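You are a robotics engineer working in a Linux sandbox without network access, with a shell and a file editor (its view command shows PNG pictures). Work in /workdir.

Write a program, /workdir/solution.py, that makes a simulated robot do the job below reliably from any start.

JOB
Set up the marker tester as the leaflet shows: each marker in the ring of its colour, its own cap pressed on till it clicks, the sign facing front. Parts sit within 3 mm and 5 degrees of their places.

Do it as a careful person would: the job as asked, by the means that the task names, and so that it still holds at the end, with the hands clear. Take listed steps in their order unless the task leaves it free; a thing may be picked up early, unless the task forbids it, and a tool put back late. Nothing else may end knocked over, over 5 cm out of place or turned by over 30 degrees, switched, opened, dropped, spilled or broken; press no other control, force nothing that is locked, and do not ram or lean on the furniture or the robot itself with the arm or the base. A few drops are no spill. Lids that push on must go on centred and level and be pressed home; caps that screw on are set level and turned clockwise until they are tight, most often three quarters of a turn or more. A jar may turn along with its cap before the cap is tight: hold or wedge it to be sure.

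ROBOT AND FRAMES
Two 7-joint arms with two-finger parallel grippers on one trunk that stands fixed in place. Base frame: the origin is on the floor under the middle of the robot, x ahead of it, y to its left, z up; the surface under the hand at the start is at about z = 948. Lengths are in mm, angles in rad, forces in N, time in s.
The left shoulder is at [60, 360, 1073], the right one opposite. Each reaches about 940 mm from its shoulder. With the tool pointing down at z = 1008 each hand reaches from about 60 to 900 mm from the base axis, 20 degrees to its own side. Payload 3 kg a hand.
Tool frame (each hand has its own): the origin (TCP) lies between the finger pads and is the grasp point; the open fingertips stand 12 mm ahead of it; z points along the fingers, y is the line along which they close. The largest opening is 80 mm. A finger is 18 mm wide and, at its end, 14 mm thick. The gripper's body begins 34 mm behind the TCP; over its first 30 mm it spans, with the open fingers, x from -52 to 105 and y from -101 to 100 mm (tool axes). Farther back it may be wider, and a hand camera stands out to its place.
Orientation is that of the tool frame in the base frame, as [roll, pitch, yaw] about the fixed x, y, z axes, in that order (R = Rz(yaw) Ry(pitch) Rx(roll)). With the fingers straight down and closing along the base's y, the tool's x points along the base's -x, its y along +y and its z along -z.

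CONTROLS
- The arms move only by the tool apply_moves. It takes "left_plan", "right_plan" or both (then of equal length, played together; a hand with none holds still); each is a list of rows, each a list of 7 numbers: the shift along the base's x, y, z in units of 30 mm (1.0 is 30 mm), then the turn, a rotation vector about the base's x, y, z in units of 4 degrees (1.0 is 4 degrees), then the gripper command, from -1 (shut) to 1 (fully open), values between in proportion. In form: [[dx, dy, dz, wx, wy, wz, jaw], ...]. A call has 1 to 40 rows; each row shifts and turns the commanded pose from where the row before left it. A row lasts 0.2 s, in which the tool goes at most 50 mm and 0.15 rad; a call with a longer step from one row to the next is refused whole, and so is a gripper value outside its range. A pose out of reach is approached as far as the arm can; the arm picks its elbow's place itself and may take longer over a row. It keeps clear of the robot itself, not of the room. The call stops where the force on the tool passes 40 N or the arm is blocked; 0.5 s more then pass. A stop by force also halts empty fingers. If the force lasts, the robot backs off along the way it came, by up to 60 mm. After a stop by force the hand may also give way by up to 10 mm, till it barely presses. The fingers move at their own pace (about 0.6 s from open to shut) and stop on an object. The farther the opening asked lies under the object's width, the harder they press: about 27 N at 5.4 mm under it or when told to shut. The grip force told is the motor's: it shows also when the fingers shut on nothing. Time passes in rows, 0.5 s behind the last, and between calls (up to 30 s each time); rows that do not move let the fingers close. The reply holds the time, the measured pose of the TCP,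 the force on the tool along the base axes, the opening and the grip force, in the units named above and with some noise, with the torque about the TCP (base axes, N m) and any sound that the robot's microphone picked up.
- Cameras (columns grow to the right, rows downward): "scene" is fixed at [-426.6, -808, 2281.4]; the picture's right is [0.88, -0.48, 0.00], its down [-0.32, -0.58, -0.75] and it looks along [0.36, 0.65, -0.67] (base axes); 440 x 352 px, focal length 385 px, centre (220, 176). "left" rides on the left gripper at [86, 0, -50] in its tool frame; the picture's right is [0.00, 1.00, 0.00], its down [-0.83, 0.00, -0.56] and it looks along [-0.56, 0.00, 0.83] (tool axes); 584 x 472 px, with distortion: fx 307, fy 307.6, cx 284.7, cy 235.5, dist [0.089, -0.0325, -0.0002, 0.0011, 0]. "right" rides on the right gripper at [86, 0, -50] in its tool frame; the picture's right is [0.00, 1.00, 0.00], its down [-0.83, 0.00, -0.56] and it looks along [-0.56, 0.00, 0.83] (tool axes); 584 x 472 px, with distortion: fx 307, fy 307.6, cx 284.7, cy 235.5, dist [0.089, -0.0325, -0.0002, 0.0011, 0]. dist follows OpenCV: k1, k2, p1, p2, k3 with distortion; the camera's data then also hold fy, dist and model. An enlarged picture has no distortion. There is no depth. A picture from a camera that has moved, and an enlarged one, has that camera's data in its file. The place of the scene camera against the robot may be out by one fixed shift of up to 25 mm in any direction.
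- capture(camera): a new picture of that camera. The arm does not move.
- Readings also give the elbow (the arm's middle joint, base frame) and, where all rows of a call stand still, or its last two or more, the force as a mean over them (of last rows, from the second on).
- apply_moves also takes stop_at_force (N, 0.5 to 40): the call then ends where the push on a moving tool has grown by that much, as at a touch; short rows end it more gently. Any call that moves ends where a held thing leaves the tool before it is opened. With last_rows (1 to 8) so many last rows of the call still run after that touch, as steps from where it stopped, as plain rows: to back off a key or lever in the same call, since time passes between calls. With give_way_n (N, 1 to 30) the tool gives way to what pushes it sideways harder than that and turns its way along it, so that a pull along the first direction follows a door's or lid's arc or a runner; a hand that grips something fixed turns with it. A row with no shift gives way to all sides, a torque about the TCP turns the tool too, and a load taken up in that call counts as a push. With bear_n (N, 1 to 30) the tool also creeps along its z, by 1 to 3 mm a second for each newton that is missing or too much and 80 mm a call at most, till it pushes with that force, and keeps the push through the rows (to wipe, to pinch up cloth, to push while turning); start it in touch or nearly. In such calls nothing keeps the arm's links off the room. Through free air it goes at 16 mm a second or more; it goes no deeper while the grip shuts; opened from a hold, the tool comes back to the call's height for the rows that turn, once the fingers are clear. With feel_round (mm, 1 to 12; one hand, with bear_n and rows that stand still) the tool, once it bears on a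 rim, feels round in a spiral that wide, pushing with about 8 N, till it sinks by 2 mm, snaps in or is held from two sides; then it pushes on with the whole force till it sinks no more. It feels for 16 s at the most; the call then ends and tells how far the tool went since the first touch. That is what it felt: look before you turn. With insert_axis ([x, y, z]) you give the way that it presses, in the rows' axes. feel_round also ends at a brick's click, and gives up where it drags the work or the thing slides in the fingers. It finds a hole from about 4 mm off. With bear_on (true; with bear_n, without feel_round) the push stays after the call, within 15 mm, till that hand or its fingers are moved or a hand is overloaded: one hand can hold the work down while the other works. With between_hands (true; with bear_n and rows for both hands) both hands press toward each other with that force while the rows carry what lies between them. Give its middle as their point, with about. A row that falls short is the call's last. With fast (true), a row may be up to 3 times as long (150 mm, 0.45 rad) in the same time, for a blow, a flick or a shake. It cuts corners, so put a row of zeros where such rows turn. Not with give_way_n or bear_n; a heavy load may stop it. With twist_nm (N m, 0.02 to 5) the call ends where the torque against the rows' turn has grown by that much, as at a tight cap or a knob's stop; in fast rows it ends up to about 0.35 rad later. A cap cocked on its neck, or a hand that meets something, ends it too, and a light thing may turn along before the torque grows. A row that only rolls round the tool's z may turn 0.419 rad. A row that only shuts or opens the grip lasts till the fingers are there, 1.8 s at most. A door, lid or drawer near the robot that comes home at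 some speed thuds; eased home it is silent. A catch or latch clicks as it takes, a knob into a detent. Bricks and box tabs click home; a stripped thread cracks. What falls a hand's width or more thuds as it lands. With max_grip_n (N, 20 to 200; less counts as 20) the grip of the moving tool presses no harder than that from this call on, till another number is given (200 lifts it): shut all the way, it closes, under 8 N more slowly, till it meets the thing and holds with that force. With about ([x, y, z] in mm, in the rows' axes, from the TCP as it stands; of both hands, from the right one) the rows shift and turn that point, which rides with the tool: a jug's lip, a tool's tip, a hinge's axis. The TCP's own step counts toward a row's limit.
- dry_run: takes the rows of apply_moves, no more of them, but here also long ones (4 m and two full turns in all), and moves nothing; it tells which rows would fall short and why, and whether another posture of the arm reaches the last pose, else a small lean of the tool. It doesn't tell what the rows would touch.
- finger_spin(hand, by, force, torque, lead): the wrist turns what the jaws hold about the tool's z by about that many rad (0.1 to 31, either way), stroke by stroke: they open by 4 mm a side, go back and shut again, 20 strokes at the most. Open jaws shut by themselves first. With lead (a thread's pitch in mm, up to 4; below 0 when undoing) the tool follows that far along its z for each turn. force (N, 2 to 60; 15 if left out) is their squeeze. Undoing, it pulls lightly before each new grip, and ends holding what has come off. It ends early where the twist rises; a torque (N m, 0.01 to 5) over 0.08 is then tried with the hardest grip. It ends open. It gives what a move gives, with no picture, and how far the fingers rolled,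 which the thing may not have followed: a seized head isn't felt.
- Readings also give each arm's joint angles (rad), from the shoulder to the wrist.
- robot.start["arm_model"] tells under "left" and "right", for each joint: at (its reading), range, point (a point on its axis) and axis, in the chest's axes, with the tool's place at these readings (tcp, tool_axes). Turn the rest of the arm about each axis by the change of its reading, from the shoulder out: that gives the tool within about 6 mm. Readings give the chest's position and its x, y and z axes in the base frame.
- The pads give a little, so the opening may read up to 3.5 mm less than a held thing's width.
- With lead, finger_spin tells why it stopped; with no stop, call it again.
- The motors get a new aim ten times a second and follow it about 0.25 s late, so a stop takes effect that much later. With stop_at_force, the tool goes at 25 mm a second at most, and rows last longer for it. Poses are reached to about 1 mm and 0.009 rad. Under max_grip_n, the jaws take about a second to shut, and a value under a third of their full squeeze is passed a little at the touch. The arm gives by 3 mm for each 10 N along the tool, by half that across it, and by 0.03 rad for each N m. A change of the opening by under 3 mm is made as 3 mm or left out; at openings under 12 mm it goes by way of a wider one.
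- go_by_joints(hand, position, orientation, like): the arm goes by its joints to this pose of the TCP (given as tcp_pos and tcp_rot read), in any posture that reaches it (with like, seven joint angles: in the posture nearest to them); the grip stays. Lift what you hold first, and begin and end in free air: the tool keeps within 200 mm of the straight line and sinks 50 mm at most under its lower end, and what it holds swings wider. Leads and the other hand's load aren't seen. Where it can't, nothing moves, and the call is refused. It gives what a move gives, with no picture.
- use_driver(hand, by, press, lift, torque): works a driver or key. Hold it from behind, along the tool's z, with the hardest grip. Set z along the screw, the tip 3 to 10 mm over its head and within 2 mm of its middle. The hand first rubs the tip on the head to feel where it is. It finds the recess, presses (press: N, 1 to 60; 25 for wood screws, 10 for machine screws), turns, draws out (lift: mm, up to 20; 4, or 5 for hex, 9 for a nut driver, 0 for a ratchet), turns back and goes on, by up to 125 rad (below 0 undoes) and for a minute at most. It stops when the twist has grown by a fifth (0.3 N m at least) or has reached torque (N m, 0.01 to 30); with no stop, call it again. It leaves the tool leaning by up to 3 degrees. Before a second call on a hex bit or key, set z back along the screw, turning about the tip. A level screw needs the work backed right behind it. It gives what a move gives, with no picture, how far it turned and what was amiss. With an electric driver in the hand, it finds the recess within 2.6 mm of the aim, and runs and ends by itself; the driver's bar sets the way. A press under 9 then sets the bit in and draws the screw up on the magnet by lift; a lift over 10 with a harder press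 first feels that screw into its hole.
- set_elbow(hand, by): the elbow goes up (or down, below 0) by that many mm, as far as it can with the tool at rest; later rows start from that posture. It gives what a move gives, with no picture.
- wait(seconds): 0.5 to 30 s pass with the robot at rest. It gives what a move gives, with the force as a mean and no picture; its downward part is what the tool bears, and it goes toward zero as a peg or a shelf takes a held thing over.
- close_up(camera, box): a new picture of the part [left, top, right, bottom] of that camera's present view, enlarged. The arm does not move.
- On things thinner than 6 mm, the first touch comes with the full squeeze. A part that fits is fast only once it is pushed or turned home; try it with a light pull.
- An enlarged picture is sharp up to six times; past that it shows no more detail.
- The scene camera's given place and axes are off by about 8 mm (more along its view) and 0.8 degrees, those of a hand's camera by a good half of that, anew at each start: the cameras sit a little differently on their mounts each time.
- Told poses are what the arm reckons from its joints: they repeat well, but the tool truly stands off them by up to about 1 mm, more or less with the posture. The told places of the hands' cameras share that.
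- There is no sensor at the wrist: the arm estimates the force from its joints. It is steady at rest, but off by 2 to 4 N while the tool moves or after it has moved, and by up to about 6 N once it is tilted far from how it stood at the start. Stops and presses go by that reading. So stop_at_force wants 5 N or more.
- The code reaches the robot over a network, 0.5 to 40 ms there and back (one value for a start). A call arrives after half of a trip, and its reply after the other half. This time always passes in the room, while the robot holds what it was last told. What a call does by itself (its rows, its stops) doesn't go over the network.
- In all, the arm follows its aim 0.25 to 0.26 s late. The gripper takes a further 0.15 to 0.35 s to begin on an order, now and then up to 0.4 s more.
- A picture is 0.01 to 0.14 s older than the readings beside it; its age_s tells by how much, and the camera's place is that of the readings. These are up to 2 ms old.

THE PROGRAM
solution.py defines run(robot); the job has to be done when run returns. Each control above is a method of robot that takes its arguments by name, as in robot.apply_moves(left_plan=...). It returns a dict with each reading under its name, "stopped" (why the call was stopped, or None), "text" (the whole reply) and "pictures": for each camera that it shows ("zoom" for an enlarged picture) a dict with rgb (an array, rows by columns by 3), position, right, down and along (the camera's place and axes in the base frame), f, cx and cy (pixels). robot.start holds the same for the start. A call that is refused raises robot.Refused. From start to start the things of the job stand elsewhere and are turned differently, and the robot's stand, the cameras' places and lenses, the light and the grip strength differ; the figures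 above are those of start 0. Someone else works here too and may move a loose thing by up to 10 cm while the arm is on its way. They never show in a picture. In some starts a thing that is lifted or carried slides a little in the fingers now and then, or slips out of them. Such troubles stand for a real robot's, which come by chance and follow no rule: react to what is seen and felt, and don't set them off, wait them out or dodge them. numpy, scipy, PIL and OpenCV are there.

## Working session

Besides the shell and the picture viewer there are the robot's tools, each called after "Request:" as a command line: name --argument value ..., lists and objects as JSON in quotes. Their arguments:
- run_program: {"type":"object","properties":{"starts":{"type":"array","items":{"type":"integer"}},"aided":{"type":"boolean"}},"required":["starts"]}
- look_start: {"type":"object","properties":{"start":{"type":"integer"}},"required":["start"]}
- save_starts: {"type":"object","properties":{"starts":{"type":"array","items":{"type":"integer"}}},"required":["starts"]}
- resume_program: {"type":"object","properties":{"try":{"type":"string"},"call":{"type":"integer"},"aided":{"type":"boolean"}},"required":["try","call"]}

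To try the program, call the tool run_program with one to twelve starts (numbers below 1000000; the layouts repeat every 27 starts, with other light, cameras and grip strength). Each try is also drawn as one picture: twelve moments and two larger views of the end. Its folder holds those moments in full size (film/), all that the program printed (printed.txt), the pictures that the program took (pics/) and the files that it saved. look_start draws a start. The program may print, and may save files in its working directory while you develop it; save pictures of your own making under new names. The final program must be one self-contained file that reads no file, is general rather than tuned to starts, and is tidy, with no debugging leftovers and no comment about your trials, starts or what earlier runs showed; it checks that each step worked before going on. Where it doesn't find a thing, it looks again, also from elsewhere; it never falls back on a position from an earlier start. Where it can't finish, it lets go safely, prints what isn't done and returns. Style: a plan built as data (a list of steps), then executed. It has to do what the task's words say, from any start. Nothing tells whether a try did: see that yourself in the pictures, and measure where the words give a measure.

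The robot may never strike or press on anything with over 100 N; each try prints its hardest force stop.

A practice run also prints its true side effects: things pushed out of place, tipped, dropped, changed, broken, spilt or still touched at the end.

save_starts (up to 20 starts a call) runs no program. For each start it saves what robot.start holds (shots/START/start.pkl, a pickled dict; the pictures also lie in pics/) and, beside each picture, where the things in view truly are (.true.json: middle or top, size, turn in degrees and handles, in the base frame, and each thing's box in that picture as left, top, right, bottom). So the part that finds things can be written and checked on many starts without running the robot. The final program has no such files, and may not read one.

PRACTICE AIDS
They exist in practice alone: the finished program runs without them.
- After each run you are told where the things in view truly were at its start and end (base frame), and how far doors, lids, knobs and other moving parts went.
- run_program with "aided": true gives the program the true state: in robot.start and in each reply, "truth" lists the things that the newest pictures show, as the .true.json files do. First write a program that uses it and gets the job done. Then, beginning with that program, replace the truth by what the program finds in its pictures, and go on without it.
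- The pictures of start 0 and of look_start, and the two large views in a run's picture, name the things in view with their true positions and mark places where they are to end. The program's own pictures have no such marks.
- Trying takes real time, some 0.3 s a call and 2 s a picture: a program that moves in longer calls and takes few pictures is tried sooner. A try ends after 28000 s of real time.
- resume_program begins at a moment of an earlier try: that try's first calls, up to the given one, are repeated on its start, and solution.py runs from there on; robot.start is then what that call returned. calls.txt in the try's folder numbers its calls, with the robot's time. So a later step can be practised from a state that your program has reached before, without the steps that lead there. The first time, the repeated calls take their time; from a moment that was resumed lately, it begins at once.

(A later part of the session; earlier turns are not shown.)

```bash
cd /workdir; python3 -c "
import json,pickle
for s in range(32):
    try: d=pickle.load(open(f'shots/{s}/start.pkl','rb'))
    except: continue
    T={}
    for c in ['scene','left','right']:
        for t in json.load(open(f'shots/{s}/pics/000_{c}.true.json'))['things']:
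            T[(t['name'],tuple(t['centre']))]=t
    print('==',s,d['left_tcp_pos'],d['right_tcp_pos'],d['chest position'])
    ms=[]
    for k in sorted(T):
        t=T[k]
        if k[0]=='tester marker': ms.append((t['centre'],t['tilt'])); continue
        print('   ',k[0],t['centre'],t.get('size'),t.get('yaw'),t.get('tilt'),t.get('foot_top_z'))
    print('   ',ms)
" | head -330
```

```text
== 0 [502.9, 267.0, 1264.5] [588.4, -275.2, 1256.1] [-0.0, 0.1, 1073.0]
    kitchen scale tare button [619.0, 530.0, 967.0] None None None None
    marker cap [638.0, -114.0, 969.0] [20.0, 20.0, 46.0] -88.0 90 [959.0, 979.0]
    marker cap [650.0, -155.0, 982.0] [20.0, 20.0, 46.0] -90.0 0 [959.0, 1005.0]
    marker cap [720.0, -155.0, 982.0] [20.0, 20.0, 46.0] -90.0 0 [959.0, 1005.0]
    marker cap [720.0, -95.0, 982.0] [20.0, 20.0, 46.0] -90.0 0 [959.0, 1005.0]
    marker cap [773.0, -155.0, 969.0] [20.0, 20.0, 46.0] 0.0 90 [959.0, 979.0]
    marker cap [790.0, -95.0, 982.0] [20.0, 20.0, 46.0] -90.0 0 [959.0, 1005.0]
    marker kit board [725.0, 60.0, 965.0] [620.0, 310.0, 35.0] -90.0 0 [948.0, 983.0]
    marker sign [755.0, -221.0, 1046.0] [154.0, 3.0, 175.0] 180.0 1 [959.0, 1134.0]
    wooden marker stand [741.0, 60.0, 986.0] [170.0, 116.0, 55.0] -90.0 0 [959.0, 1014.0]
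    [([650.0, 235.0, 1022.0], 0), ([650.0, 295.0, 1022.0], 0), ([720.0, 235.0, 1022.0], 0), ([720.0, 295.0, 1022.0], 0), ([790.0, 235.0, 1022.0], 0), ([790.0, 295.0, 1022.0], 0)]
== 1 [482.0, 247.9, 1276.3] [479.2, -75.3, 1305.8] [-0.1, -0.1, 1072.8]
    marker cap [634.0, 12.0, 968.0] [20.0, 20.0, 46.0] -37.0 90 [956.0, 980.0]
    marker cap [650.0, -55.0, 982.0] [20.0, 20.0, 46.0] -90.0 0 [959.0, 1005.0]
    marker cap [701.0, -45.0, 969.0] [20.0, 20.0, 46.0] 131.0 90 [956.0, 982.0]
    marker cap [720.0, 5.0, 982.0] [20.0, 20.0, 46.0] -90.0 0 [959.0, 1005.0]
    marker cap [777.0, -12.0, 969.0] [20.0, 20.0, 46.0] -114.0 90 [958.0, 980.0]
    marker cap [779.0, -70.0, 968.0] [20.0, 20.0, 46.0] 28.0 90 [956.0, 980.0]
    marker kit board [725.0, 160.0, 965.0] [620.0, 310.0, 35.0] -90.0 0 [948.0, 983.0]
    marker sign [755.0, -122.0, 1046.0] [154.0, 3.0, 175.0] 180.0 1 [959.0, 1134.0]
    wooden marker stand [741.0, 160.0, 986.0] [170.0, 116.0, 55.0] -90.0 0 [959.0, 1014.0]
    [([650.0, 335.0, 1022.0], 0), ([650.0, 395.0, 1022.0], 0), ([720.0, 335.0, 1022.0], 0), ([720.0, 395.0, 1022.0], 0), ([790.0, 335.0, 1022.0], 0), ([790.0, 395.0, 1022.0], 0)]
== 2 [537.4, 180.0, 1252.3] [528.7, -287.9, 1260.0] [0.1, -0.1, 1073.1]
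    kitchen scale tare button [619.0, 480.0, 967.0] None None None None
    marker cap [650.0, -205.0, 982.0] [20.0, 20.0, 46.0] -90.0 0 [959.0, 1005.0]
    marker cap [650.0, -145.0, 982.0] [20.0, 20.0, 46.0] -90.0 0 [959.0, 1005.0]
    marker cap [720.0, -205.0, 982.0] [20.0, 20.0, 46.0] -90.0 0 [959.0, 1005.0]
    marker cap [720.0, -145.0, 982.0] [20.0, 20.0, 46.0] -90.0 0 [959.0, 1005.0]
    marker cap [790.0, -205.0, 982.0] [20.0, 20.0, 46.0] -90.0 0 [959.0, 1005.0]
    marker cap [793.0, -125.0, 969.0] [20.0, 20.0, 46.0] 51.0 90 [959.0, 979.0]
    marker kit board [725.0, 10.0, 965.0] [620.0, 310.0, 35.0] -90.0 0 [948.0, 983.0]
    marker sign [755.0, -271.0, 1046.0] [154.0, 3.0, 175.0] 180.0 1 [959.0, 1134.0]
    wooden marker stand [741.0, 10.0, 986.0] [170.0, 116.0, 55.0] -90.0 0 [959.0, 1014.0]
    [([650.0, 185.0, 1022.0], 0), ([650.0, 245.0, 1022.0], 0), ([720.0, 185.0, 1022.0], 0), ([720.0, 245.0, 1022.0], 0), ([790.0, 185.0, 1022.0], 0), ([790.0, 245.0, 1022.0], 0)]
== 3 [467.2, 266.6, 1316.1] [500.7, -143.1, 1314.4] [-0.0, 0.1, 1072.8]
    marker cap [650.0, -105.0, 982.0] [20.0, 20.0, 46.0] -90.0 0 [959.0, 1005.0]
    marker cap [650.0, -45.0, 982.0] [20.0, 20.0, 46.0] -90.0 0 [959.0, 1005.0]
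    marker cap [720.0, -105.0, 982.0] [20.0, 20.0, 46.0] -90.0 0 [959.0, 1005.0]
    marker cap [720.0, -45.0, 982.0] [20.0, 20.0, 46.0] -90.0 0 [959.0, 1005.0]
    marker cap [790.0, -105.0, 982.0] [20.0, 20.0, 46.0] -90.0 0 [959.0, 1005.0]
    marker cap [790.0, -45.0, 982.0] [20.0, 20.0, 46.0] -90.0 0 [959.0, 1005.0]
    marker sign [755.0, -172.0, 1046.0] [154.0, 3.0, 175.0] 180.0 1 [959.0, 1134.0]
    [([650.0, 285.0, 1022.0], 0), ([650.0, 345.0, 1022.0], 0), ([720.0, 285.0, 1022.0], 0), ([720.0, 345.0, 1022.0], 0), ([790.0, 285.0, 1022.0], 0), ([790.0, 345.0, 1022.0], 0)]
== 4 [570.3, 159.1, 1216.7] [551.1, -304.5, 1312.2] [-0.1, 0.0, 1072.9]
    marker cap [650.0, -145.0, 982.0] [20.0, 20.0, 46.0] -90.0 0 [959.0, 1005.0]
    marker cap [667.0, -191.0, 969.0] [20.0, 20.0, 46.0] -3.0 90 [959.0, 979.0]
    marker cap [720.0, -205.0, 982.0] [20.0, 20.0, 46.0] -90.0 0 [959.0, 1005.0]
    marker cap [720.0, -145.0, 982.0] [20.0, 20.0, 46.0] -90.0 0 [959.0, 1005.0]
    marker cap [774.0, -195.0, 969.0] [20.0, 20.0, 46.0] -47.0 90 [959.0, 979.0]
    marker cap [790.0, -145.0, 982.0] [20.0, 20.0, 46.0] -90.0 0 [959.0, 1005.0]
    marker kit board [725.0, 10.0, 965.0] [620.0, 310.0, 35.0] -90.0 0 [948.0, 983.0]
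    marker sign [755.0, -272.0, 1046.0] [154.0, 3.0, 175.0] 180.0 1 [959.0, 1134.0]
    old sale label [800.0, 400.0, 949.0] [40.0, 25.0, 0.0] -90.0 0 [949.0, 949.0]
    wooden marker stand [741.0, 10.0, 986.0] [170.0, 116.0, 55.0] -90.0 0 [959.0, 1014.0]
    [([650.0, 185.0, 1022.0], 0), ([650.0, 245.0, 1022.0], 0), ([720.0, 185.0, 1022.0], 0), ([720.0, 245.0, 1022.0], 0), ([790.0, 185.0, 1022.0], 0), ([790.0, 245.0, 1022.0], 0)]
== 5 [489.9, 300.5, 1253.2] [473.0, -109.5, 1306.7] [-0.2, 0.0, 1073.2]
    kitchen scale tare button [619.0, 580.0, 967.0] None None None None
    marker cap [650.0, -105.0, 982.0] [20.0, 20.0, 46.0] -90.0 0 [959.0, 1005.0]
    marker cap [650.0, -45.0, 982.0] [20.0, 20.0, 46.0] -90.0 0 [959.0, 1005.0]
    marker cap [720.0, -105.0, 982.0] [20.0, 20.0, 46.0] -90.0 0 [959.0, 1005.0]
    marker cap [720.0, -45.0, 982.0] [20.0, 20.0, 46.0] -90.0 0 [959.0, 1005.0]
    marker cap [800.0, -120.0, 969.0] [20.0, 20.0, 46.0] -39.0 90 [959.0, 979.0]
    marker cap [807.0, -35.0, 969.0] [20.0, 20.0, 46.0] -6.0 90 [959.0, 979.0]
    marker kit board [725.0, 110.0, 965.0] [620.0, 310.0, 35.0] -90.0 0 [948.0, 983.0]
    marker sign [755.0, -171.0, 1046.0] [154.0, 3.0, 175.0] 180.0 1 [959.0, 1134.0]
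    wooden marker stand [741.0, 110.0, 986.0] [170.0, 116.0, 55.0] -90.0 0 [959.0, 1014.0]
    [([650.0, 285.0, 1022.0], 0), ([650.0, 345.0, 1022.0], 0), ([720.0, 285.0, 1022.0], 0), ([720.0, 345.0, 1022.0], 0), ([790.0, 285.0, 1022.0], 0), ([790.0, 345.0, 1022.0], 0)]
== 6 [604.3, 280.2, 1276.2] [569.8, -284.1, 1245.1] [-0.2, -0.1, 1073.0]
    kitchen scale tare button [619.0, 530.0, 967.0] None None None None
    marker cap [664.0, -146.0, 968.0] [20.0, 20.0, 46.0] -162.0 90 [956.0, 980.0]
    marker cap [667.0, -86.0, 968.0] [20.0, 20.0, 46.0] 21.0 90 [956.0, 980.0]
    marker cap [712.0, -77.0, 968.0] [20.0, 20.0, 46.0] -37.0 90 [956.0, 980.0]
    marker cap [720.0, -155.0, 982.0] [20.0, 20.0, 46.0] -90.0 0 [959.0, 1005.0]
    marker cap [790.0, -155.0, 982.0] [20.0, 20.0, 46.0] -90.0 0 [959.0, 1005.0]
    marker cap [790.0, -95.0, 982.0] [20.0, 20.0, 46.0] -90.0 0 [959.0, 1005.0]
    marker kit board [725.0, 60.0, 965.0] [620.0, 310.0, 35.0] -90.0 0 [948.0, 983.0]
    marker sign [755.0, -221.0, 1046.0] [154.0, 3.0, 175.0] 180.0 1 [959.0, 1134.0]
    wooden marker stand [741.0, 60.0, 986.0] [170.0, 116.0, 55.0] -90.0 0 [959.0, 1014.0]
    [([650.0, 235.0, 1022.0], 0), ([650.0, 295.0, 1022.0], 0), ([720.0, 235.0, 1022.0], 0), ([720.0, 295.0, 1022.0], 0), ([790.0, 235.0, 1022.0], 0), ([790.0, 295.0, 1022.0], 0)]
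== 7 [544.1, 184.2, 1229.8] [609.8, -258.1, 1225.2] [-0.2, -0.0, 1073.0]
    kitchen scale tare button [619.0, 480.0, 967.0] None None None None
    marker cap [642.0, -185.0, 969.0] [20.0, 20.0, 46.0] 125.0 90 [958.0, 980.0]
    marker cap [650.0, -145.0, 982.0] [20.0, 20.0, 46.0] -90.0 0 [959.0, 1005.0]
    marker cap [702.0, -143.0, 969.0] [20.0, 20.0, 46.0] 19.0 90 [958.0, 979.0]
    marker cap [720.0, -205.0, 982.0] [20.0, 20.0, 46.0] -90.0 0 [959.0, 1005.0]
    marker cap [790.0, -205.0, 982.0] [20.0, 20.0, 46.0] -90.0 0 [959.0, 1005.0]
    marker cap [793.0, -168.0, 968.0] [20.0, 20.0, 46.0] 49.0 90 [956.0, 980.0]
    marker kit board [725.0, 10.0, 965.0] [620.0, 310.0, 35.0] -90.0 0 [948.0, 983.0]
    marker sign [755.0, -272.0, 1046.0] [154.0, 3.0, 175.0] 180.0 1 [959.0, 1134.0]
    wooden marker stand [741.0, 10.0, 986.0] [170.0, 116.0, 55.0] -90.0 0 [959.0, 1014.0]
    [([650.0, 185.0, 1022.0], 0), ([650.0, 245.0, 1022.0], 0), ([720.0, 185.0, 1022.0], 0), ([720.0, 245.0, 1022.0], 0), ([790.0, 185.0, 1022.0], 0), ([790.0, 245.0, 1022.0], 0)]
== 8 [532.0, 245.2, 1317.1] [585.9, -293.0, 1281.0] [-0.1, 0.2, 1073.1]
    marker cap [633.0, -137.0, 969.0] [20.0, 20.0, 46.0] -65.0 90 [959.0, 979.0]
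    marker cap [650.0, -95.0, 982.0] [20.0, 20.0, 46.0] -90.0 0 [959.0, 1005.0]
    marker cap [720.0, -155.0, 982.0] [20.0, 20.0, 46.0] -90.0 0 [959.0, 1005.0]
    marker cap [720.0, -95.0, 982.0] [20.0, 20.0, 46.0] -90.0 0 [959.0, 1005.0]
    marker cap [790.0, -95.0, 982.0] [20.0, 20.0, 46.0] -90.0 0 [959.0, 1005.0]
    marker cap [807.0, -151.0, 969.0] [20.0, 20.0, 46.0] 0.0 90 [959.0, 979.0]
    marker kit board [725.0, 60.0, 965.0] [620.0, 310.0, 35.0] -90.0 0 [948.0, 983.0]
    marker sign [755.0, -222.0, 1046.0] [154.0, 3.0, 175.0] 180.0 1 [959.0, 1134.0]
    wooden marker stand [741.0, 60.0, 986.0] [170.0, 116.0, 55.0] -90.0 0 [959.0, 1014.0]
    [([650.0, 235.0, 1022.0], 0), ([650.0, 295.0, 1022.0], 0), ([720.0, 235.0, 1022.0], 0), ([720.0, 295.0, 1022.0], 0), ([790.0, 235.0, 1022.0], 0), ([790.0, 295.0, 1022.0], 0)]
== 9 [467.7, 265.6, 1308.0] [562.6, -163.6, 1249.3] [-0.1, 0.0, 1073.0]
    marker cap [639.0, -137.0, 969.0] [20.0, 20.0, 46.0] -53.0 90 [959.0, 979.0]
    marker cap [650.0, -95.0, 982.0] [20.0, 20.0, 46.0] -90.0 0 [959.0, 1005.0]
    marker cap [720.0, -95.0, 982.0] [20.0, 20.0, 46.0] -90.0 0 [959.0, 1005.0]
    marker cap [733.0, -136.0, 969.0] [20.0, 20.0, 46.0] -126.0 90 [959.0, 979.0]
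    marker cap [774.0, -99.0, 969.0] [20.0, 20.0, 46.0] 9.0 90 [959.0, 979.0]
    marker cap [790.0, -155.0, 982.0] [20.0, 20.0, 46.0] -90.0 0 [959.0, 1005.0]
    marker kit board [725.0, 60.0, 965.0] [620.0, 310.0, 35.0] -90.0 0 [948.0, 983.0]
    marker sign [755.0, -222.0, 1046.0] [154.0, 3.0, 175.0] 180.0 1 [959.0, 1134.0]
    wooden marker stand [741.0, 60.0, 986.0] [170.0, 116.0, 55.0] -90.0 0 [959.0, 1014.0]
    [([650.0, 235.0, 1022.0], 0), ([650.0, 295.0, 1022.0], 0), ([720.0, 235.0, 1022.0], 0), ([720.0, 295.0, 1022.0], 0), ([790.0, 235.0, 1022.0], 0), ([790.0, 295.0, 1022.0], 0)]
== 10 [648.8, 228.2, 1220.3] [501.5, -227.2, 1272.8] [0.2, 0.1, 1072.9]
    marker cap [642.0, -112.0, 969.0] [20.0, 20.0, 46.0] 38.0 90 [959.0, 979.0]
    marker cap [650.0, -155.0, 982.0] [20.0, 20.0, 46.0] -90.0 0 [959.0, 1005.0]
    marker cap [720.0, -155.0, 982.0] [20.0, 20.0, 46.0] -90.0 0 [959.0, 1005.0]
    marker cap [720.0, -95.0, 982.0] [20.0, 20.0, 46.0] -90.0 0 [959.0, 1005.0]
    marker cap [787.0, -115.0, 969.0] [20.0, 20.0, 46.0] -64.0 90 [959.0, 979.0]
    marker cap [790.0, -155.0, 982.0] [20.0, 20.0, 46.0] -90.0 0 [959.0, 1005.0]
    marker kit board [725.0, 60.0, 965.0] [620.0, 310.0, 35.0] -90.0 0 [948.0, 983.0]
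    marker sign [755.0, -222.0, 1046.0] [154.0, 3.0, 175.0] 180.0 1 [959.0, 1134.0]
    marker tester leaflet [988.0, 120.0, 1171.0] [420.0, 193.0, 265.0] -90.0 0 [1038.0, 1303.0]
    wooden marker stand [741.0, 60.0, 986.0] [170.0, 116.0, 55.0] -90.0 0 [959.0, 1014.0]
    [([650.0, 235.0, 1022.0], 0), ([650.0, 295.0, 1022.0], 0), ([720.0, 235.0, 1022.0], 0), ([720.0, 295.0, 1022.0], 0), ([790.0, 235.0, 1022.0], 0), ([790.0, 295.0, 1022.0], 0)]
== 11 [438.0, 282.5, 1237.5] [469.3, -123.6, 1267.5] [0.0, -0.1, 1073.0]
    marker cap [650.0, -55.0, 982.0] [20.0, 20.0, 46.0] -90.0 0 [959.0, 1005.0]
    marker cap [664.0, 18.0, 969.0] [20.0, 20.0, 46.0] 35.0 90 [959.0, 979.0]
    marker cap [708.0, -42.0, 969.0] [20.0, 20.0, 46.0] -57.0 90 [959.0, 979.0]
    marker cap [720.0, 5.0, 982.0] [20.0, 20.0, 46.0] -90.0 0 [959.0, 1005.0]
    marker cap [790.0, -55.0, 982.0] [20.0, 20.0, 46.0] -90.0 0 [959.0, 1005.0]
    marker cap [790.0, 5.0, 982.0] [20.0, 20.0, 46.0] -90.0 0 [959.0, 1005.0]
    marker kit board [725.0, 160.0, 965.0] [620.0, 310.0, 35.0] -90.0 0 [948.0, 983.0]
    marker sign [755.0, -121.0, 1046.0] [154.0, 3.0, 175.0] 180.0 1 [959.0, 1134.0]
    wooden marker stand [741.0, 160.0, 986.0] [170.0, 116.0, 55.0] -90.0 0 [959.0, 1014.0]
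    [([650.0, 335.0, 1022.0], 0), ([650.0, 395.0, 1022.0], 0), ([720.0, 335.0, 1022.0], 0), ([720.0, 395.0, 1022.0], 0), ([790.0, 335.0, 1022.0], 0), ([790.0, 395.0, 1022.0], 0)]
== 12 [599.1, 192.2, 1253.9] [495.1, -216.8, 1314.9] [-0.1, -0.2, 1073.2]
    kitchen scale tare button [619.0, 480.0, 967.0] None None None None
    marker cap [650.0, -205.0, 982.0] [20.0, 20.0, 46.0] -90.0 0 [959.0, 1005.0]
    marker cap [650.0, -145.0, 982.0] [20.0, 20.0, 46.0] -90.0 0 [959.0, 1005.0]
    marker cap [720.0, -205.0, 982.0] [20.0, 20.0, 46.0] -90.0 0 [959.0, 1005.0]
    marker cap [720.0, -145.0, 982.0] [20.0, 20.0, 46.0] -90.0 0 [959.0, 1005.0]
    marker cap [771.0, -186.0, 969.0] [20.0, 20.0, 46.0] -73.0 90 [959.0, 979.0]
    marker cap [790.0, -145.0, 982.0] [20.0, 20.0, 46.0] -90.0 0 [959.0, 1005.0]
    marker kit board [725.0, 10.0, 965.0] [620.0, 310.0, 35.0] -90.0 0 [948.0, 983.0]
    marker sign [755.0, -272.0, 1046.0] [154.0, 3.0, 175.0] 180.0 1 [959.0, 1134.0]
    wooden marker stand [741.0, 10.0, 986.0] [170.0, 116.0, 55.0] -90.0 0 [959.0, 1014.0]
    [([650.0, 185.0, 1022.0], 0), ([650.0, 245.0, 1022.0], 0), ([720.0, 185.0, 1022.0], 0), ([720.0, 245.0, 1022.0], 0), ([790.0, 185.0, 1022.0], 0), ([790.0, 245.0, 1022.0], 0)]
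== 13 [460.6, 275.9, 1292.3] [588.8, -149.7, 1289.2] [-0.1, -0.1, 1072.9]
    marker cap [636.0, -39.0, 969.0] [20.0, 20.0, 46.0] -72.0 90 [959.0, 979.0]
    marker cap [650.0, 5.0, 982.0] [20.0, 20.0, 46.0] -90.0 0 [959.0, 1005.0]
    marker cap [720.0, -55.0, 982.0] [20.0, 20.0, 46.0] -90.0 0 [959.0, 1005.0]
    marker cap [720.0, 5.0, 982.0] [20.0, 20.0, 46.0] -90.0 0 [959.0, 1005.0]
    marker cap [790.0, -55.0, 982.0] [20.0, 20.0, 46.0] -90.0 0 [959.0, 1005.0]
    marker cap [798.0, -10.0, 969.0] [20.0, 20.0, 46.0] -60.0 90 [959.0, 979.0]
    marker kit board [725.0, 160.0, 965.0] [620.0, 310.0, 35.0] -90.0 0 [948.0, 983.0]
    marker sign [755.0, -122.0, 1046.0] [154.0, 3.0, 175.0] 180.0 1 [959.0, 1134.0]
    wooden marker stand [741.0, 160.0, 986.0] [170.0, 116.0, 55.0] -90.0 0 [959.0, 1014.0]
    [([650.0, 335.0, 1022.0], 0), ([650.0, 395.0, 1022.0], 0), ([720.0, 335.0, 1022.0], 0), ([720.0, 395.0, 1022.0], 0), ([790.0, 335.0, 1022.0], 0), ([790.0, 395.0, 1022.0], 0)]
== 14 [480.2, 222.1, 1275.7] [621.8, -291.3, 1219.0] [-0.0, -0.1, 1072.9]
    marker cap [650.0, -155.0, 982.0] [20.0, 20.0, 46.0] -90.0 0 [959.0, 1005.0]
    marker cap [650.0, -95.0, 982.0] [20.0, 20.0, 46.0] -90.0 0 [959.0, 1005.0]
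    marker cap [696.0, -118.0, 969.0] [20.0, 20.0, 46.0] -155.0 90 [959.0, 979.0]
    marker cap [720.0, -155.0, 982.0] [20.0, 20.0, 46.0] -90.0 0 [959.0, 1005.0]
    marker cap [790.0, -155.0, 982.0] [20.0, 20.0, 46.0] -90.0 0 [959.0, 1005.0]
    marker cap [790.0, -95.0, 982.0] [20.0, 20.0, 46.0] -90.0 0 [959.0, 1005.0]
    marker kit board [725.0, 60.0, 965.0] [620.0, 310.0, 35.0] -90.0 0 [948.0, 983.0]
    marker sign [755.0, -221.0, 1046.0] [154.0, 3.0, 175.0] -180.0 1 [959.0, 1134.0]
    sticky note pack [963.0, -399.0, 990.0] [78.0, 97.0, 8.0] -145.0 6 [981.0, 999.0]
    wooden marker stand [741.0, 60.0, 986.0] [170.0, 116.0, 55.0] -90.0 0 [959.0, 1014.0]
    [([650.0, 235.0, 1022.0], 0), ([650.0, 295.0, 1022.0], 0), ([720.0, 235.0, 1022.0], 0), ([720.0, 295.0, 1022.0], 0), ([790.0, 235.0, 1022.0], 0), ([790.0, 295.0, 1022.0], 0)]
== 15 [500.2, 356.3, 1253.6] [476.9, -88.1, 1278.2] [0.1, 0.1, 1073.2]
    kitchen scale tare button [619.0, 630.0, 967.0] None None None None
    marker cap [650.0, -55.0, 982.0] [20.0, 20.0, 46.0] -90.0 0 [959.0, 1005.0]
    marker cap [650.0, 5.0, 982.0] [20.0, 20.0, 46.0] -90.0 0 [959.0, 1005.0]
    marker cap [720.0, -55.0, 982.0] [20.0, 20.0, 46.0] -90.0 0 [959.0, 1005.0]
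    marker cap [720.0, 23.0, 969.0] [20.0, 20.0, 46.0] -104.0 90 [959.0, 979.0]
    marker cap [790.0, -55.0, 982.0] [20.0, 20.0, 46.0] -90.0 0 [959.0, 1005.0]
    marker cap [790.0, 5.0, 982.0] [20.0, 20.0, 46.0] -90.0 0 [959.0, 1005.0]
    marker kit board [725.0, 160.0, 965.0] [620.0, 310.0, 35.0] -90.0 0 [948.0, 983.0]
    marker sign [755.0, -122.0, 1046.0] [154.0, 3.0, 175.0] 180.0 1 [959.0, 1134.0]
    wooden marker stand [741.0, 160.0, 986.0] [170.0, 116.0, 55.0] -90.0 0 [959.0, 1014.0]
    [([650.0, 335.0, 1022.0], 0), ([650.0, 395.0, 1022.0], 0), ([720.0, 335.0, 1022.0], 0), ([720.0, 395.0, 1022.0], 0), ([790.0, 335.0, 1022.0], 0), ([790.0, 395.0, 1022.0], 0)]
== 16 [493.8, 244.0, 1233.9] [526.0, -185.7, 1233.8] [0.1, 0.1, 1072.8]
    kitchen scale tare button [619.0, 530.0, 967.0] None None None None
    marker cap [650.0, -155.0, 982.0] [20.0, 20.0, 46.0] -90.0 0 [959.0, 1005.0]
    marker cap [665.0, -111.0, 969.0] [20.0, 20.0, 46.0] -67.0 90 [959.0, 979.0]
    marker cap [720.0, -155.0, 982.0] [20.0, 20.0, 46.0] -90.0 0 [959.0, 1005.0]
    marker cap [720.0, -95.0, 982.0] [20.0, 20.0, 46.0] -90.0 0 [959.0, 1005.0]
    marker cap [790.0, -155.0, 982.0] [20.0, 20.0, 46.0] -90.0 0 [959.0, 1005.0]
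    marker cap [790.0, -95.0, 982.0] [20.0, 20.0, 46.0] -90.0 0 [959.0, 1005.0]
    marker kit board [725.0, 60.0, 965.0] [620.0, 310.0, 35.0] -90.0 0 [948.0, 983.0]
    marker sign [755.0, -222.0, 1046.0] [154.0, 3.0, 175.0] 180.0 1 [959.0, 1134.0]
    wooden marker stand [741.0, 60.0, 986.0] [170.0, 116.0, 55.0] -90.0 0 [959.0, 1014.0]
    [([650.0, 235.0, 1022.0], 0), ([650.0, 295.0, 1022.0], 0), ([720.0, 235.0, 1022.0], 0), ([720.0, 295.0, 1022.0], 0), ([790.0, 235.0, 1022.0], 0), ([790.0, 295.0, 1022.0], 0)]
== 17 [474.4, 219.5, 1281.7] [524.8, -203.8, 1293.7] [0.1, -0.0, 1072.9]
    marker cap [650.0, -95.0, 982.0] [20.0, 20.0, 46.0] -90.0 0 [959.0, 1005.0]
    marker cap [667.0, -145.0, 969.0] [20.0, 20.0, 46.0] 2.0 90 [959.0, 979.0]
    marker cap [720.0, -155.0, 982.0] [20.0, 20.0, 46.0] -90.0 0 [959.0, 1005.0]
    marker cap [720.0, -95.0, 982.0] [20.0, 20.0, 46.0] -90.0 0 [959.0, 1005.0]
    marker cap [790.0, -155.0, 982.0] [20.0, 20.0, 46.0] -90.0 0 [959.0, 1005.0]
    marker cap [791.0, -70.0, 969.0] [20.0, 20.0, 46.0] 46.0 90 [959.0, 979.0]
    marker kit board [725.0, 60.0, 965.0] [620.0, 310.0, 35.0] -90.0 0 [948.0, 983.0]
    marker sign [755.0, -222.0, 1046.0] [154.0, 3.0, 175.0] 180.0 1 [959.0, 1134.0]
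    wooden marker stand [741.0, 60.0, 986.0] [170.0, 116.0, 55.0] -90.0 0 [959.0, 1014.0]
    [([650.0, 235.0, 1022.0], 0), ([650.0, 295.0, 1022.0], 0), ([720.0, 235.0, 1022.0], 0), ([720.0, 295.0, 1022.0], 0), ([790.0, 235.0, 1022.0], 0), ([790.0, 295.0, 1022.0], 0)]
== 18 [489.4, 191.8, 1301.3] [538.5, -222.3, 1234.6] [0.1, -0.0, 1073.2]
    marker cap [638.0, -138.0, 968.0] [20.0, 20.0, 46.0] 151.0 90 [956.0, 980.0]
    marker cap [650.0, -95.0, 982.0] [20.0, 20.0, 46.0] -90.0 0 [959.0, 1005.0]
    marker cap [706.0, -85.0, 968.0] [20.0, 20.0, 46.0] -47.0 90 [956.0, 980.0]
    marker cap [708.0, -140.0, 969.0] [20.0, 20.0, 46.0] 119.0 90 [958.0, 980.0]
    marker cap [790.0, -155.0, 982.0] [20.0, 20.0, 46.0] -90.0 0 [959.0, 1005.0]
    marker cap [790.0, -95.0, 982.0] [20.0, 20.0, 46.0] -90.0 0 [959.0, 1005.0]
    marker kit board [725.0, 60.0, 965.0] [620.0, 310.0, 35.0] -90.0 0 [948.0, 983.0]
    marker sign [755.0, -222.0, 1046.0] [154.0, 3.0, 175.0] 180.0 1 [959.0, 1134.0]
    wooden marker stand [741.0, 60.0, 986.0] [170.0, 116.0, 55.0] -90.0 0 [959.0, 1014.0]
    [([650.0, 235.0, 1022.0], 0), ([650.0, 295.0, 1022.0], 0), ([720.0, 235.0, 1022.0], 0), ([720.0, 295.0, 1022.0], 0), ([790.0, 235.0, 1022.0], 0), ([790.0, 295.0, 1022.0], 0)]
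== 19 [526.0, 348.7, 1314.4] [509.9, -83.1, 1235.2] [0.1, -0.1, 1072.9]
    marker cap [641.0, -72.0, 969.0] [20.0, 20.0, 46.0] 46.0 90 [959.0, 979.0]
    marker cap [650.0, 5.0, 982.0] [20.0, 20.0, 46.0] -90.0 0 [959.0, 1005.0]
    marker cap [705.0, -6.0, 969.0] [20.0, 20.0, 46.0] 58.0 90 [959.0, 979.0]
    marker cap [720.0, -55.0, 982.0] [20.0, 20.0, 46.0] -90.0 0 [959.0, 1005.0]
    marker cap [790.0, -55.0, 982.0] [20.0, 20.0, 46.0] -90.0 0 [959.0, 1005.0]
    marker cap [790.0, 5.0, 982.0] [20.0, 20.0, 46.0] -90.0 0 [959.0, 1005.0]
    marker kit board [725.0, 160.0, 965.0] [620.0, 310.0, 35.0] -90.0 0 [948.0, 983.0]
    marker sign [755.0, -122.0, 1046.0] [154.0, 3.0, 175.0] 180.0 1 [959.0, 1134.0]
    wooden marker stand [741.0, 160.0, 986.0] [170.0, 116.0, 55.0] -90.0 0 [959.0, 1014.0]
    [([650.0, 335.0, 1022.0], 0), ([650.0, 395.0, 1022.0], 0), ([720.0, 335.0, 1022.0], 0), ([720.0, 395.0, 1022.0], 0), ([790.0, 335.0, 1022.0], 0), ([790.0, 395.0, 1022.0], 0)]
== 20 [523.0, 213.2, 1293.3] [578.7, -332.0, 1269.4] [0.1, -0.1, 1072.9]
    kitchen scale tare button [619.0, 480.0, 967.0] None None None None
    marker cap [635.0, -159.0, 969.0] [20.0, 20.0, 46.0] 31.0 90 [959.0, 979.0]
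    marker cap [650.0, -205.0, 982.0] [20.0, 20.0, 46.0] -90.0 0 [959.0, 1005.0]
    marker cap [709.0, -191.0, 969.0] [20.0, 20.0, 46.0] -73.0 90 [959.0, 979.0]
    marker cap [720.0, -145.0, 982.0] [20.0, 20.0, 46.0] -90.0 0 [959.0, 1005.0]
    marker cap [790.0, -205.0, 982.0] [20.0, 20.0, 46.0] -90.0 0 [959.0, 1005.0]
    marker cap [790.0, -145.0, 982.0] [20.0, 20.0, 46.0] -90.0 0 [959.0, 1005.0]
    marker kit board [725.0, 10.0, 965.0] [620.0, 310.0, 35.0] -90.0 0 [948.0, 983.0]
    marker sign [755.0, -272.0, 1046.0] [154.0, 3.0, 175.0] 180.0 1 [959.0, 1134.0]
    wooden marker stand [741.0, 10.0, 986.0] [170.0, 116.0, 55.0] -90.0 0 [959.0, 1014.0]
    [([650.0, 185.0, 1022.0], 0), ([650.0, 245.0, 1022.0], 0), ([720.0, 185.0, 1022.0], 0), ([720.0, 245.0, 1022.0], 0), ([790.0, 185.0, 1022.0], 0), ([790.0, 245.0, 1022.0], 0)]
== 21 [497.7, 256.2, 1299.2] [558.7, -231.2, 1227.9] [0.1, 0.0, 1072.9]
    kitchen scale tare button [619.0, 530.0, 967.0] None None None None
    marker cap [650.0, -155.0, 982.0] [20.0, 20.0, 46.0] -90.0 0 [959.0, 1005.0]
    marker cap [650.0, -95.0, 982.0] [20.0, 20.0, 46.0] -90.0 0 [959.0, 1005.0]
    marker cap [720.0, -155.0, 982.0] [20.0, 20.0, 46.0] -90.0 0 [959.0, 1005.0]
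    marker cap [736.0, -113.0, 969.0] [20.0, 20.0, 46.0] -42.0 90 [959.0, 979.0]
    marker cap [790.0, -155.0, 982.0] [20.0, 20.0, 46.0] -90.0 0 [959.0, 1005.0]
    marker cap [790.0, -95.0, 982.0] [20.0, 20.0, 46.0] -90.0 0 [959.0, 1005.0]
    marker kit board [725.0, 60.0, 965.0] [620.0, 310.0, 35.0] -90.0 0 [948.0, 983.0]
    marker sign [755.0, -222.0, 1046.0] [154.0, 3.0, 175.0] 180.0 1 [959.0, 1134.0]
    wooden marker stand [741.0, 60.0, 986.0] [170.0, 116.0, 55.0] -90.0 0 [959.0, 1014.0]
    [([650.0, 235.0, 1022.0], 0), ([650.0, 295.0, 1022.0], 0), ([720.0, 235.0, 1022.0], 0), ([720.0, 295.0, 1022.0], 0), ([790.0, 235.0, 1022.0], 0), ([790.0, 295.0, 1022.0], 0)]
== 22 [506.0, 278.7, 1263.6] [457.3, -161.7, 1322.2] [-0.0, -0.1, 1073.1]
    kitchen scale tare button [619.0, 580.0, 967.0] None None None None
    marker cap [650.0, -105.0, 982.0] [20.0, 20.0, 46.0] -90.0 0 [959.0, 1005.0]
    marker cap [650.0, -45.0, 982.0] [20.0, 20.0, 46.0] -90.0 0 [959.0, 1005.0]
    marker cap [706.0, -91.0, 968.0] [20.0, 20.0, 46.0] 121.0 90 [956.0, 980.0]
    marker cap [720.0, -45.0, 982.0] [20.0, 20.0, 46.0] -90.0 0 [959.0, 1005.0]
    marker cap [790.0, -105.0, 982.0] [20.0, 20.0, 46.0] -90.0 0 [959.0, 1005.0]
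    marker cap [790.0, -45.0, 982.0] [20.0, 20.0, 46.0] -90.0 0 [959.0, 1005.0]
    marker kit board [725.0, 110.0, 965.0] [620.0, 310.0, 35.0] -90.0 0 [948.0, 983.0]
    marker sign [755.0, -172.0, 1046.0] [154.0, 3.0, 175.0] 180.0 1 [959.0, 1134.0]
    wooden marker stand [741.0, 110.0, 986.0] [170.0, 116.0, 55.0] -90.0 0 [959.0, 1014.0]
    [([650.0, 285.0, 1022.0], 0), ([650.0, 345.0, 1022.0], 0), ([720.0, 285.0, 1022.0], 0), ([720.0, 345.0, 1022.0], 0), ([790.0, 285.0, 1022.0], 0), ([790.0, 345.0, 1022.0], 0)]
== 23 [591.9, 241.4, 1220.1] [445.0, -193.1, 1321.3] [-0.2, 0.1, 1073.0]
    kitchen scale tare button [619.0, 530.0, 967.0] None None None None
    marker cap [650.0, -155.0, 982.0] [20.0, 20.0, 46.0] -90.0 0 [959.0, 1005.0]
    marker cap [650.0, -95.0, 982.0] [20.0, 20.0, 46.0] -90.0 0 [959.0, 1005.0]
    marker cap [720.0, -155.0, 982.0] [20.0, 20.0, 46.0] -90.0 0 [959.0, 1005.0]
    marker cap [720.0, -95.0, 982.0] [20.0, 20.0, 46.0] -90.0 0 [959.0, 1005.0]
    marker cap [790.0, -155.0, 982.0] [20.0, 20.0, 46.0] -90.0 0 [959.0, 1005.0]
    marker cap [790.0, -95.0, 982.0] [20.0, 20.0, 46.0] -90.0 0 [959.0, 1005.0]
    marker kit board [725.0, 60.0, 965.0] [620.0, 310.0, 35.0] -90.0 0 [948.0, 983.0]
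    marker sign [755.0, -222.0, 1046.0] [154.0, 3.0, 175.0] 180.0 1 [959.0, 1134.0]
    wooden marker stand [741.0, 60.0, 986.0] [170.0, 116.0, 55.0] -90.0 0 [959.0, 1014.0]
    [([650.0, 235.0, 1022.0], 0), ([650.0, 295.0, 1022.0], 0), ([720.0, 235.0, 1022.0], 0), ([720.0, 295.0, 1022.0], 0), ([790.0, 235.0, 1022.0], 0), ([790.0, 295.0, 1022.0], 0)]
== 24 [469.9, 120.2, 1303.3] [565.4, -330.3, 1294.1] [-0.1, 0.0, 1072.8]
    marker cap [650.0, -205.0, 982.0] [20.0, 20.0, 46.0] -90.0 0 [959.0, 1005.0]
    marker cap [650.0, -145.0, 982.0] [20.0, 20.0, 46.0] -90.0 0 [959.0, 1005.0]
    marker cap [720.0, -205.0, 982.0] [20.0, 20.0, 46.0] -90.0 0 [959.0, 1005.0]
    marker cap [720.0, -145.0, 982.0] [20.0, 20.0, 46.0] -90.0 0 [959.0, 1005.0]
    marker cap [790.0, -205.0, 982.0] [20.0, 20.0, 46.0] -90.0 0 [959.0, 1005.0]
    marker cap [790.0, -145.0, 982.0] [20.0, 20.0, 46.0] -90.0 0 [959.0, 1005.0]
    marker kit board [725.0, 10.0, 965.0] [620.0, 310.0, 35.0] -90.0 0 [948.0, 983.0]
    marker sign [755.0, -272.0, 1046.0] [154.0, 3.0, 175.0] 180.0 1 [959.0, 1134.0]
    wooden marker stand [741.0, 10.0, 986.0] [170.0, 116.0, 55.0] -90.0 0 [959.0, 1014.0]
    [([650.0, 185.0, 1022.0], 0), ([650.0, 245.0, 1022.0], 0), ([720.0, 185.0, 1022.0], 0), ([720.0, 245.0, 1022.0], 0), ([790.0, 185.0, 1022.0], 0), ([790.0, 245.0, 1022.0], 0)]
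== 25 [551.2, 304.2, 1318.9] [587.9, -211.6, 1272.8] [-0.1, -0.1, 1073.1]
    kitchen scale tare button [619.0, 530.0, 967.0] None None None None
    marker cap [650.0, -155.0, 982.0] [20.0, 20.0, 46.0] -90.0 0 [959.0, 1005.0]
    marker cap [650.0, -95.0, 982.0] [20.0, 20.0, 46.0] -90.0 0 [959.0, 1005.0]
    marker cap [720.0, -155.0, 982.0] [20.0, 20.0, 46.0] -90.0 0 [959.0, 1005.0]
    marker cap [720.0, -95.0, 982.0] [20.0, 20.0, 46.0] -90.0 0 [959.0, 1005.0]
    marker cap [790.0, -155.0, 982.0] [20.0, 20.0, 46.0] -90.0 0 [959.0, 1005.0]
    marker cap [790.0, -95.0, 982.0] [20.0, 20.0, 46.0] -90.0 0 [959.0, 1005.0]
    marker sign [755.0, -222.0, 1046.0] [154.0, 3.0, 175.0] 180.0 1 [959.0, 1134.0]
    wooden marker stand [741.0, 60.0, 986.0] [170.0, 116.0, 55.0] -90.0 0 [959.0, 1014.0]
    [([650.0, 235.0, 1022.0], 0), ([650.0, 295.0, 1022.0], 0), ([720.0, 235.0, 1022.0], 0), ([720.0, 295.0, 1022.0], 0), ([790.0, 235.0, 1022.0], 0), ([790.0, 295.0, 1022.0], 0)]
== 26 [563.6, 211.5, 1318.6] [526.4, -246.2, 1239.7] [0.2, 0.3, 1072.9]
    kitchen scale tare button [619.0, 480.0, 967.0] None None None None
    marker cap [650.0, -205.0, 982.0] [20.0, 20.0, 46.0] -90.0 0 [959.0, 1005.0]
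    marker cap [650.0, -145.0, 982.0] [20.0, 20.0, 46.0] -90.0 0 [959.0, 1005.0]
    marker cap [720.0, -205.0, 982.0] [20.0, 20.0, 46.0] -90.0 0 [959.0, 1005.0]
    marker cap [720.0, -145.0, 982.0] [20.0, 20.0, 46.0] -90.0 0 [959.0, 1005.0]
    marker cap [790.0, -205.0, 982.0] [20.0, 20.0, 46.0] -90.0 0 [959.0, 1005.0]
    marker cap [790.0, -145.0, 982.0] [20.0, 20.0, 46.0] -90.0 0 [959.0, 1005.0]
    marker kit board [725.0, 10.0, 965.0] [620.0, 310.0, 35.0] -90.0 0 [948.0, 983.0]
    marker sign [755.0, -272.0, 1046.0] [154.0, 3.0, 175.0] 180.0 1 [959.0, 1134.0]
    wooden marker stand [741.0, 10.0, 986.0] [170.0, 116.0, 55.0] -90.0 0 [959.0, 1014.0]
    [([650.0, 185.0, 1022.0], 0), ([650.0, 245.0, 1022.0], 0), ([720.0, 185.0, 1022.0], 0), ([720.0, 245.0, 1022.0], 0), ([790.0, 185.0, 1022.0], 0), ([790.0, 245.0, 1022.0], 0)]
== 27 [516.3, 241.2, 1291.5] [549.8, -202.4, 1219.0] [0.2, 0.0, 1073.1]
    kitchen scale tare button [619.0, 530.0, 967.0] None None None None
    marker cap [638.0, -114.0, 969.0] [20.0, 20.0, 46.0] -88.0 90 [959.0, 979.0]
    marker cap [650.0, -155.0, 982.0] [20.0, 20.0, 46.0] -90.0 0 [959.0, 1005.0]
    marker cap [720.0, -155.0, 982.0] [20.0, 20.0, 46.0] -90.0 0 [959.0, 1005.0]
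    marker cap [720.0, -95.0, 982.0] [20.0, 20.0, 46.0] -90.0 0 [959.0, 1005.0]
    marker cap [773.0, -155.0, 969.0] [20.0, 20.0, 46.0] 0.0 90 [959.0, 979.0]
    marker cap [790.0, -95.0, 982.0] [20.0, 20.0, 46.0] -90.0 0 [959.0, 1005.0]
    marker kit board [725.0, 60.0, 965.0] [620.0, 310.0, 35.0] -90.0 0 [948.0, 983.0]
    marker sign [755.0, -222.0, 1046.0] [154.0, 3.0, 175.0] 180.0 1 [959.0, 1134.0]
    wooden marker stand [741.0, 60.0, 986.0] [170.0, 116.0, 55.0] -90.0 0 [959.0, 1014.0]
    [([650.0, 235.0, 1022.0], 0), ([650.0, 295.0, 1022.0], 0), ([720.0, 235.0, 1022.0], 0), ([720.0, 295.0, 1022.0], 0), ([790.0, 235.0, 1022.0], 0), ([790.0, 295.0, 1022.0], 0)]
== 28 [490.0, 266.8, 1265.8] [534.2, -119.3, 1263.0] [0.0, -0.0, 1072.9]
    marker cap [634.0, 12.0, 968.0] [20.0, 20.0, 46.0] -37.0 90 [956.0, 980.0]
    marker cap [650.0, -55.0, 982.0] [20.0, 20.0, 46.0] -90.0 0 [959.0, 1005.0]
    marker cap [701.0, -45.0, 969.0] [20.0, 20.0, 46.0] 131.0 90 [956.0, 982.0]
    marker cap [720.0, 5.0, 982.0] [20.0, 20.0, 46.0] -90.0 0 [959.0, 1005.0]
    marker cap [777.0, -12.0, 969.0] [20.0, 20.0, 46.0] -114.0 90 [958.0, 980.0]
    marker cap [779.0, -70.0, 968.0] [20.0, 20.0, 46.0] 28.0 90 [956.0, 980.0]
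```

```bash
mkdir -p /workdir/dev; cd /workdir; cat > dev/lib.py <<'EOF'
import numpy as np, cv2, pickle, time
from scipy.spatial.transform import Rotation as Rot
DOWN = np.diag([-1.,1,-1])
def Rz(a): return Rot.from_euler('z',a,degrees=True).as_matrix()
def Ry(a): return Rot.from_euler('y',a,degrees=True).as_matrix()
def Rx(a): return Rot.from_euler('x',a,degrees=True).as_matrix()
class Bot:
    def __init__(s, robot):
        s.r=robot; s.last=robot.start; s.jaw={h:(robot.start[h+'_opening']/40-1) for h in('left','right')}
        s.jaw={h:min(1,v) for h,v in s.jaw.items()}
        s.n=0
    def pose(s,h):
        return np.array(s.last[h+'_tcp_pos'],float), Rot.from_euler('xyz',s.last[h+'_tcp_rot']).as_matrix()
    def move(s,h,p=None,R=None,jaw=None,step=40,astep=7.5,hold=0,**kw):
        p0,R0=s.pose(h)
        p=p0 if p is None else np.array(p,float); R=R0 if R is None else R
        if jaw is not None: s.jaw[h]=jaw
        w=Rot.from_matrix(R@R0.T).as_rotvec(degrees=True)
        n=int(max(1,np.ceil(np.linalg.norm(p-p0)/step),np.ceil(np.linalg.norm(w)/astep)))
        rows=[list((p-p0)/n/30)+list(w/n/4)+[s.jaw[h]]]*n+[[0]*6+[s.jaw[h]]]*hold
        rows=[[float(x) for x in r] for r in rows]
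        while rows:
            s.last=s.r.apply_moves(**{h+'_plan':rows[:40]},**kw); rows=rows[40:]
            if s.last['stopped']: print('STOP',s.last['stopped']); break
        return s.last
    def snap(s,cam,name,box=None):
        r=s.r.capture(camera=cam) if box is None else s.r.close_up(camera=cam,box=box)
        pic=r['pictures'][cam if box is None else 'zoom']
        pickle.dump(r,open(f'{name}.pkl','wb'))
        cv2.imwrite(f'{name}.png',pic['rgb'][:,:,::-1])
        return pic
EOF
cat dev/lib.py > solution.py; cat >> solution.py <<'EOF'
def run(robot):
    b=Bot(robot)
    r=b.move('left',[680,150,1250],Ry(-40)@DOWN)
    print(r['text'], list(r.keys()), list(r['pictures'].keys()))
    p=b.snap('left','leaflet')
    b.snap('left','leaf_z1',[40,60,300,400])
    b.snap('left','leaf_z2',[260,60,520,400])
    b.move('left',[640,60,1150],DOWN)
    b.snap('left','stand')
    b.snap('left','stand_z',[150,130,420,400])
    b.move('left',[600,265,1200],DOWN)
    b.snap('left','markers')
    b.snap('left','markers_z',[180,150,400,420])
    b.move('left',[500,300,1280],DOWN)
    b.move('right',[630,-110,1170],DOWN)
    b.snap('right','caps')
    b.snap('right','caps_z',[130,130,400,400])
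    r=b.move('right',[600,-70,1150],Rz(-45)@Ry(-20)@DOWN)
    b.snap('right','sign')
    print(r['text'])
EOF
```

```text
(no output)
```

Request:
run_program --starts '[0]' --aided true

```text
start 0: the program ran to its end; ended at 10 s after 16 calls; force stops 0; side effects: none; picture: runs/004_start0/film.png
truly, at the start (base frame, mm): tester marker middle [790.0, 235.0, 1022.0], turned -90.0 degrees; tester marker middle [720.0, 235.0, 1022.0], turned -90.0 degrees; tester marker middle [790.0, 295.0, 1022.0], turned -90.0 degrees; tester marker middle [650.0, 235.0, 1022.0], turned -90.0 degrees; tester marker middle [720.0, 295.0, 1022.0], turned -90.0 degrees; tester marker middle [650.0, 295.0, 1022.0], turned -90.0 degrees; marker sign middle [755.0, -221.0, 1046.0], turned 180.0 degrees; marker cap middle [773.0, -155.0, 969.0], turned 0.0 degrees; marker cap middle [638.0, -114.0, 969.0], turned -88.0 degrees; marker cap middle [720.0, -95.0, 982.0], turned -90.0 degrees; marker cap middle [790.0, -95.0, 982.0], turned -90.0 degrees; marker cap middle [650.0, -155.0, 982.0], turned -90.0 degrees; marker cap middle [720.0, -155.0, 982.0], turned -90.0 degrees; kitchen scale tare button middle [619.0, 530.0, 967.0], slid to -0.0 (shut 0.0, open 2.0); marker kit board middle [725.0, 60.0, 965.0], turned -90.0 degrees; wooden marker stand middle [741.0, 60.0, 986.0], turned -90.0 degrees
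truly, at the end (base frame, mm): tester marker middle [790.0, 235.0, 1022.0], turned -90.0 degrees; tester marker middle [720.0, 235.0, 1022.0], turned -90.0 degrees; tester marker middle [790.0, 295.0, 1022.0], turned -90.0 degrees; tester marker middle [650.0, 235.0, 1022.0], turned -90.0 degrees; tester marker middle [720.0, 295.0, 1022.0], turned -90.0 degrees; tester marker middle [650.0, 295.0, 1022.0], turned -90.0 degrees; marker sign middle [755.0, -221.0, 1046.0], turned 180.0 degrees; marker cap middle [773.0, -155.0, 969.0], turned 0.0 degrees; marker cap middle [638.0, -114.0, 969.0], turned -88.0 degrees; marker cap middle [720.0, -95.0, 982.0], turned -90.0 degrees; marker cap middle [790.0, -95.0, 982.0], turned -90.0 degrees; marker cap middle [650.0, -155.0, 982.0], turned -90.0 degrees; marker cap middle [720.0, -155.0, 982.0], turned -90.0 degrees; wooden marker stand middle [741.0, 60.0, 986.0], turned -90.0 degrees; marker kit board middle [725.0, 60.0, 965.0], turned -90.0 degrees; kitchen scale tare button middle [619.0, 530.0, 967.0], slid to -0.0 (shut 0.0, open 2.0)
truly, parts that move: kitchen scale tare button slides from 0 (shut) to 2 (open) mm: -0 at the start, -0 to -0 on the way, -0 at the end
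time: 1.7
left_tcp_pos: [679.4, 149.9, 1250.5]
left_tcp_rot: [3.138, 0.698, 3.138]
left_contact_force: [2.5, 0.7, 1.5]
left_moment: [-0.32, 0.32, -0.1]
left_opening: 80.1
left_grip_force: 0.1
left_joint angles: [0.098, -0.047, 0.257, 1.906, -0.363, 0.648, 0.574]
left_elbow: [123.0, 333.0, 1391.9]
right_tcp_pos: [588.0, -275.1, 1256.5]
right_tcp_rot: [-3.141, 0.0, 3.141]
right_contact_force: [0.5, -1.0, -0.3]
right_moment: [0.12, 0.06, 0.1]
right_opening: 80.1
right_grip_force: 0.0
right_joint angles: [0.087, -0.07, 0.068, 1.676, 0.005, 1.536, 0.155]
right_elbow: [118.9, -349.2, 1393.9]
left joints allow a turn about the tool's z of: [4.189, -1.396]
chest position: [-0.3, 0.3, 1073.0]
chest axes: [[1.0, -0.0001, 0.0003], [0.0001, 1.0, -0.0002], [-0.0003, 0.0002, 1.0]] ['stopped', 'text', 'time', 'left_tcp_pos', 'left_tcp_rot', 'left_contact_force', 'left_moment', 'left_opening', 'left_grip_force', 'left_joint angles', 'left_elbow', 'right_tcp_pos', 'right_tcp_rot', 'right_contact_force', 'right_moment', 'right_opening', 'right_grip_force', 'right_joint angles', 'right_elbow', "left joints allow a turn about the tool's z of", 'chest position', 'chest axes', 'truth', 'pictures'] []
time: 10.2
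left_tcp_pos: [500.7, 300.4, 1278.8]
left_tcp_rot: [3.142, 0.0, -3.14]
left_contact_force: [2.4, -1.4, 2.0]
left_moment: [0.05, 0.09, 0.14]
left_opening: 80.1
left_grip_force: 0.1
left_joint angles: [-0.038, -0.34, 0.138, 1.894, 0.045, 1.587, 0.094]
left_elbow: [31.9, 348.0, 1398.1]
right_tcp_pos: [600.2, -70.0, 1149.1]
right_tcp_rot: [-3.14, 0.349, 2.356]
right_contact_force: [1.4, -2.3, 0.2]
right_moment: [0.13, 0.22, 0.15]
right_opening: 80.1
right_grip_force: 0.0
right_joint angles: [0.394, 0.119, 0.206, 1.758, -0.391, 1.229, 1.51]
right_elbow: [162.1, -299.0, 1377.0]
right joints allow a turn about the tool's z of: [0.524, -5.061]
chest position: [0.1, -0.0, 1073.0]
chest axes: [[1.0, 0.0, -0.0001], [0.0, 1.0, 0.0001], [0.0001, -0.0001, 1.0]]
```

```bash
cd /workdir; ls -R runs/004_start0; cat runs/004_start0/calls.txt; ls
```

```text
runs/004_start0:
calls.txt
caps.pkl
caps.png
caps_z.pkl
caps_z.png
film
film.png
leaf_z1.pkl
leaf_z1.png
leaf_z2.pkl
leaf_z2.png
leaflet.pkl
leaflet.png
markers.pkl
markers.png
markers_z.pkl
markers_z.png
pics
printed.txt
sign.pkl
sign.png
solution.py
stand.pkl
stand.png
stand_z.pkl
stand_z.png

runs/004_start0/film:
00_0s.png
01_0s.png
02_0s.png
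03_5s.png
04_5s.png
05_5s.png
06_5s.png
07_5s.png
08_5s.png
09_10s.png
10_10s.png
11_10s.png

runs/004_start0/pics:
000_left.json
000_left.png
000_right.json
000_right.png
000_scene.json
000_scene.png
002_left.json
002_left.png
003_zoom.json
003_zoom.png
004_zoom.json
004_zoom.png
006_left.json
006_left.png
007_zoom.json
007_zoom.png
010_left.json
010_left.png
011_zoom.json
011_zoom.png
014_right.json
014_right.png
015_zoom.json
015_zoom.png
017_right.json
017_right.png
1 1.7 s apply_moves
2 1.8 s capture
3 1.8 s close_up
4 1.8 s close_up
5 3.5 s apply_moves
6 3.6 s capture
7 3.6 s close_up
8 5.3 s apply_moves
9 5.3 s capture
10 5.4 s close_up
11 6.7 s apply_moves
12 8.2 s apply_moves
13 8.2 s capture
14 8.2 s close_up
15 10.2 s apply_moves
16 10.2 s capture
dev
pics
runs
shots
solution.py
start0
```

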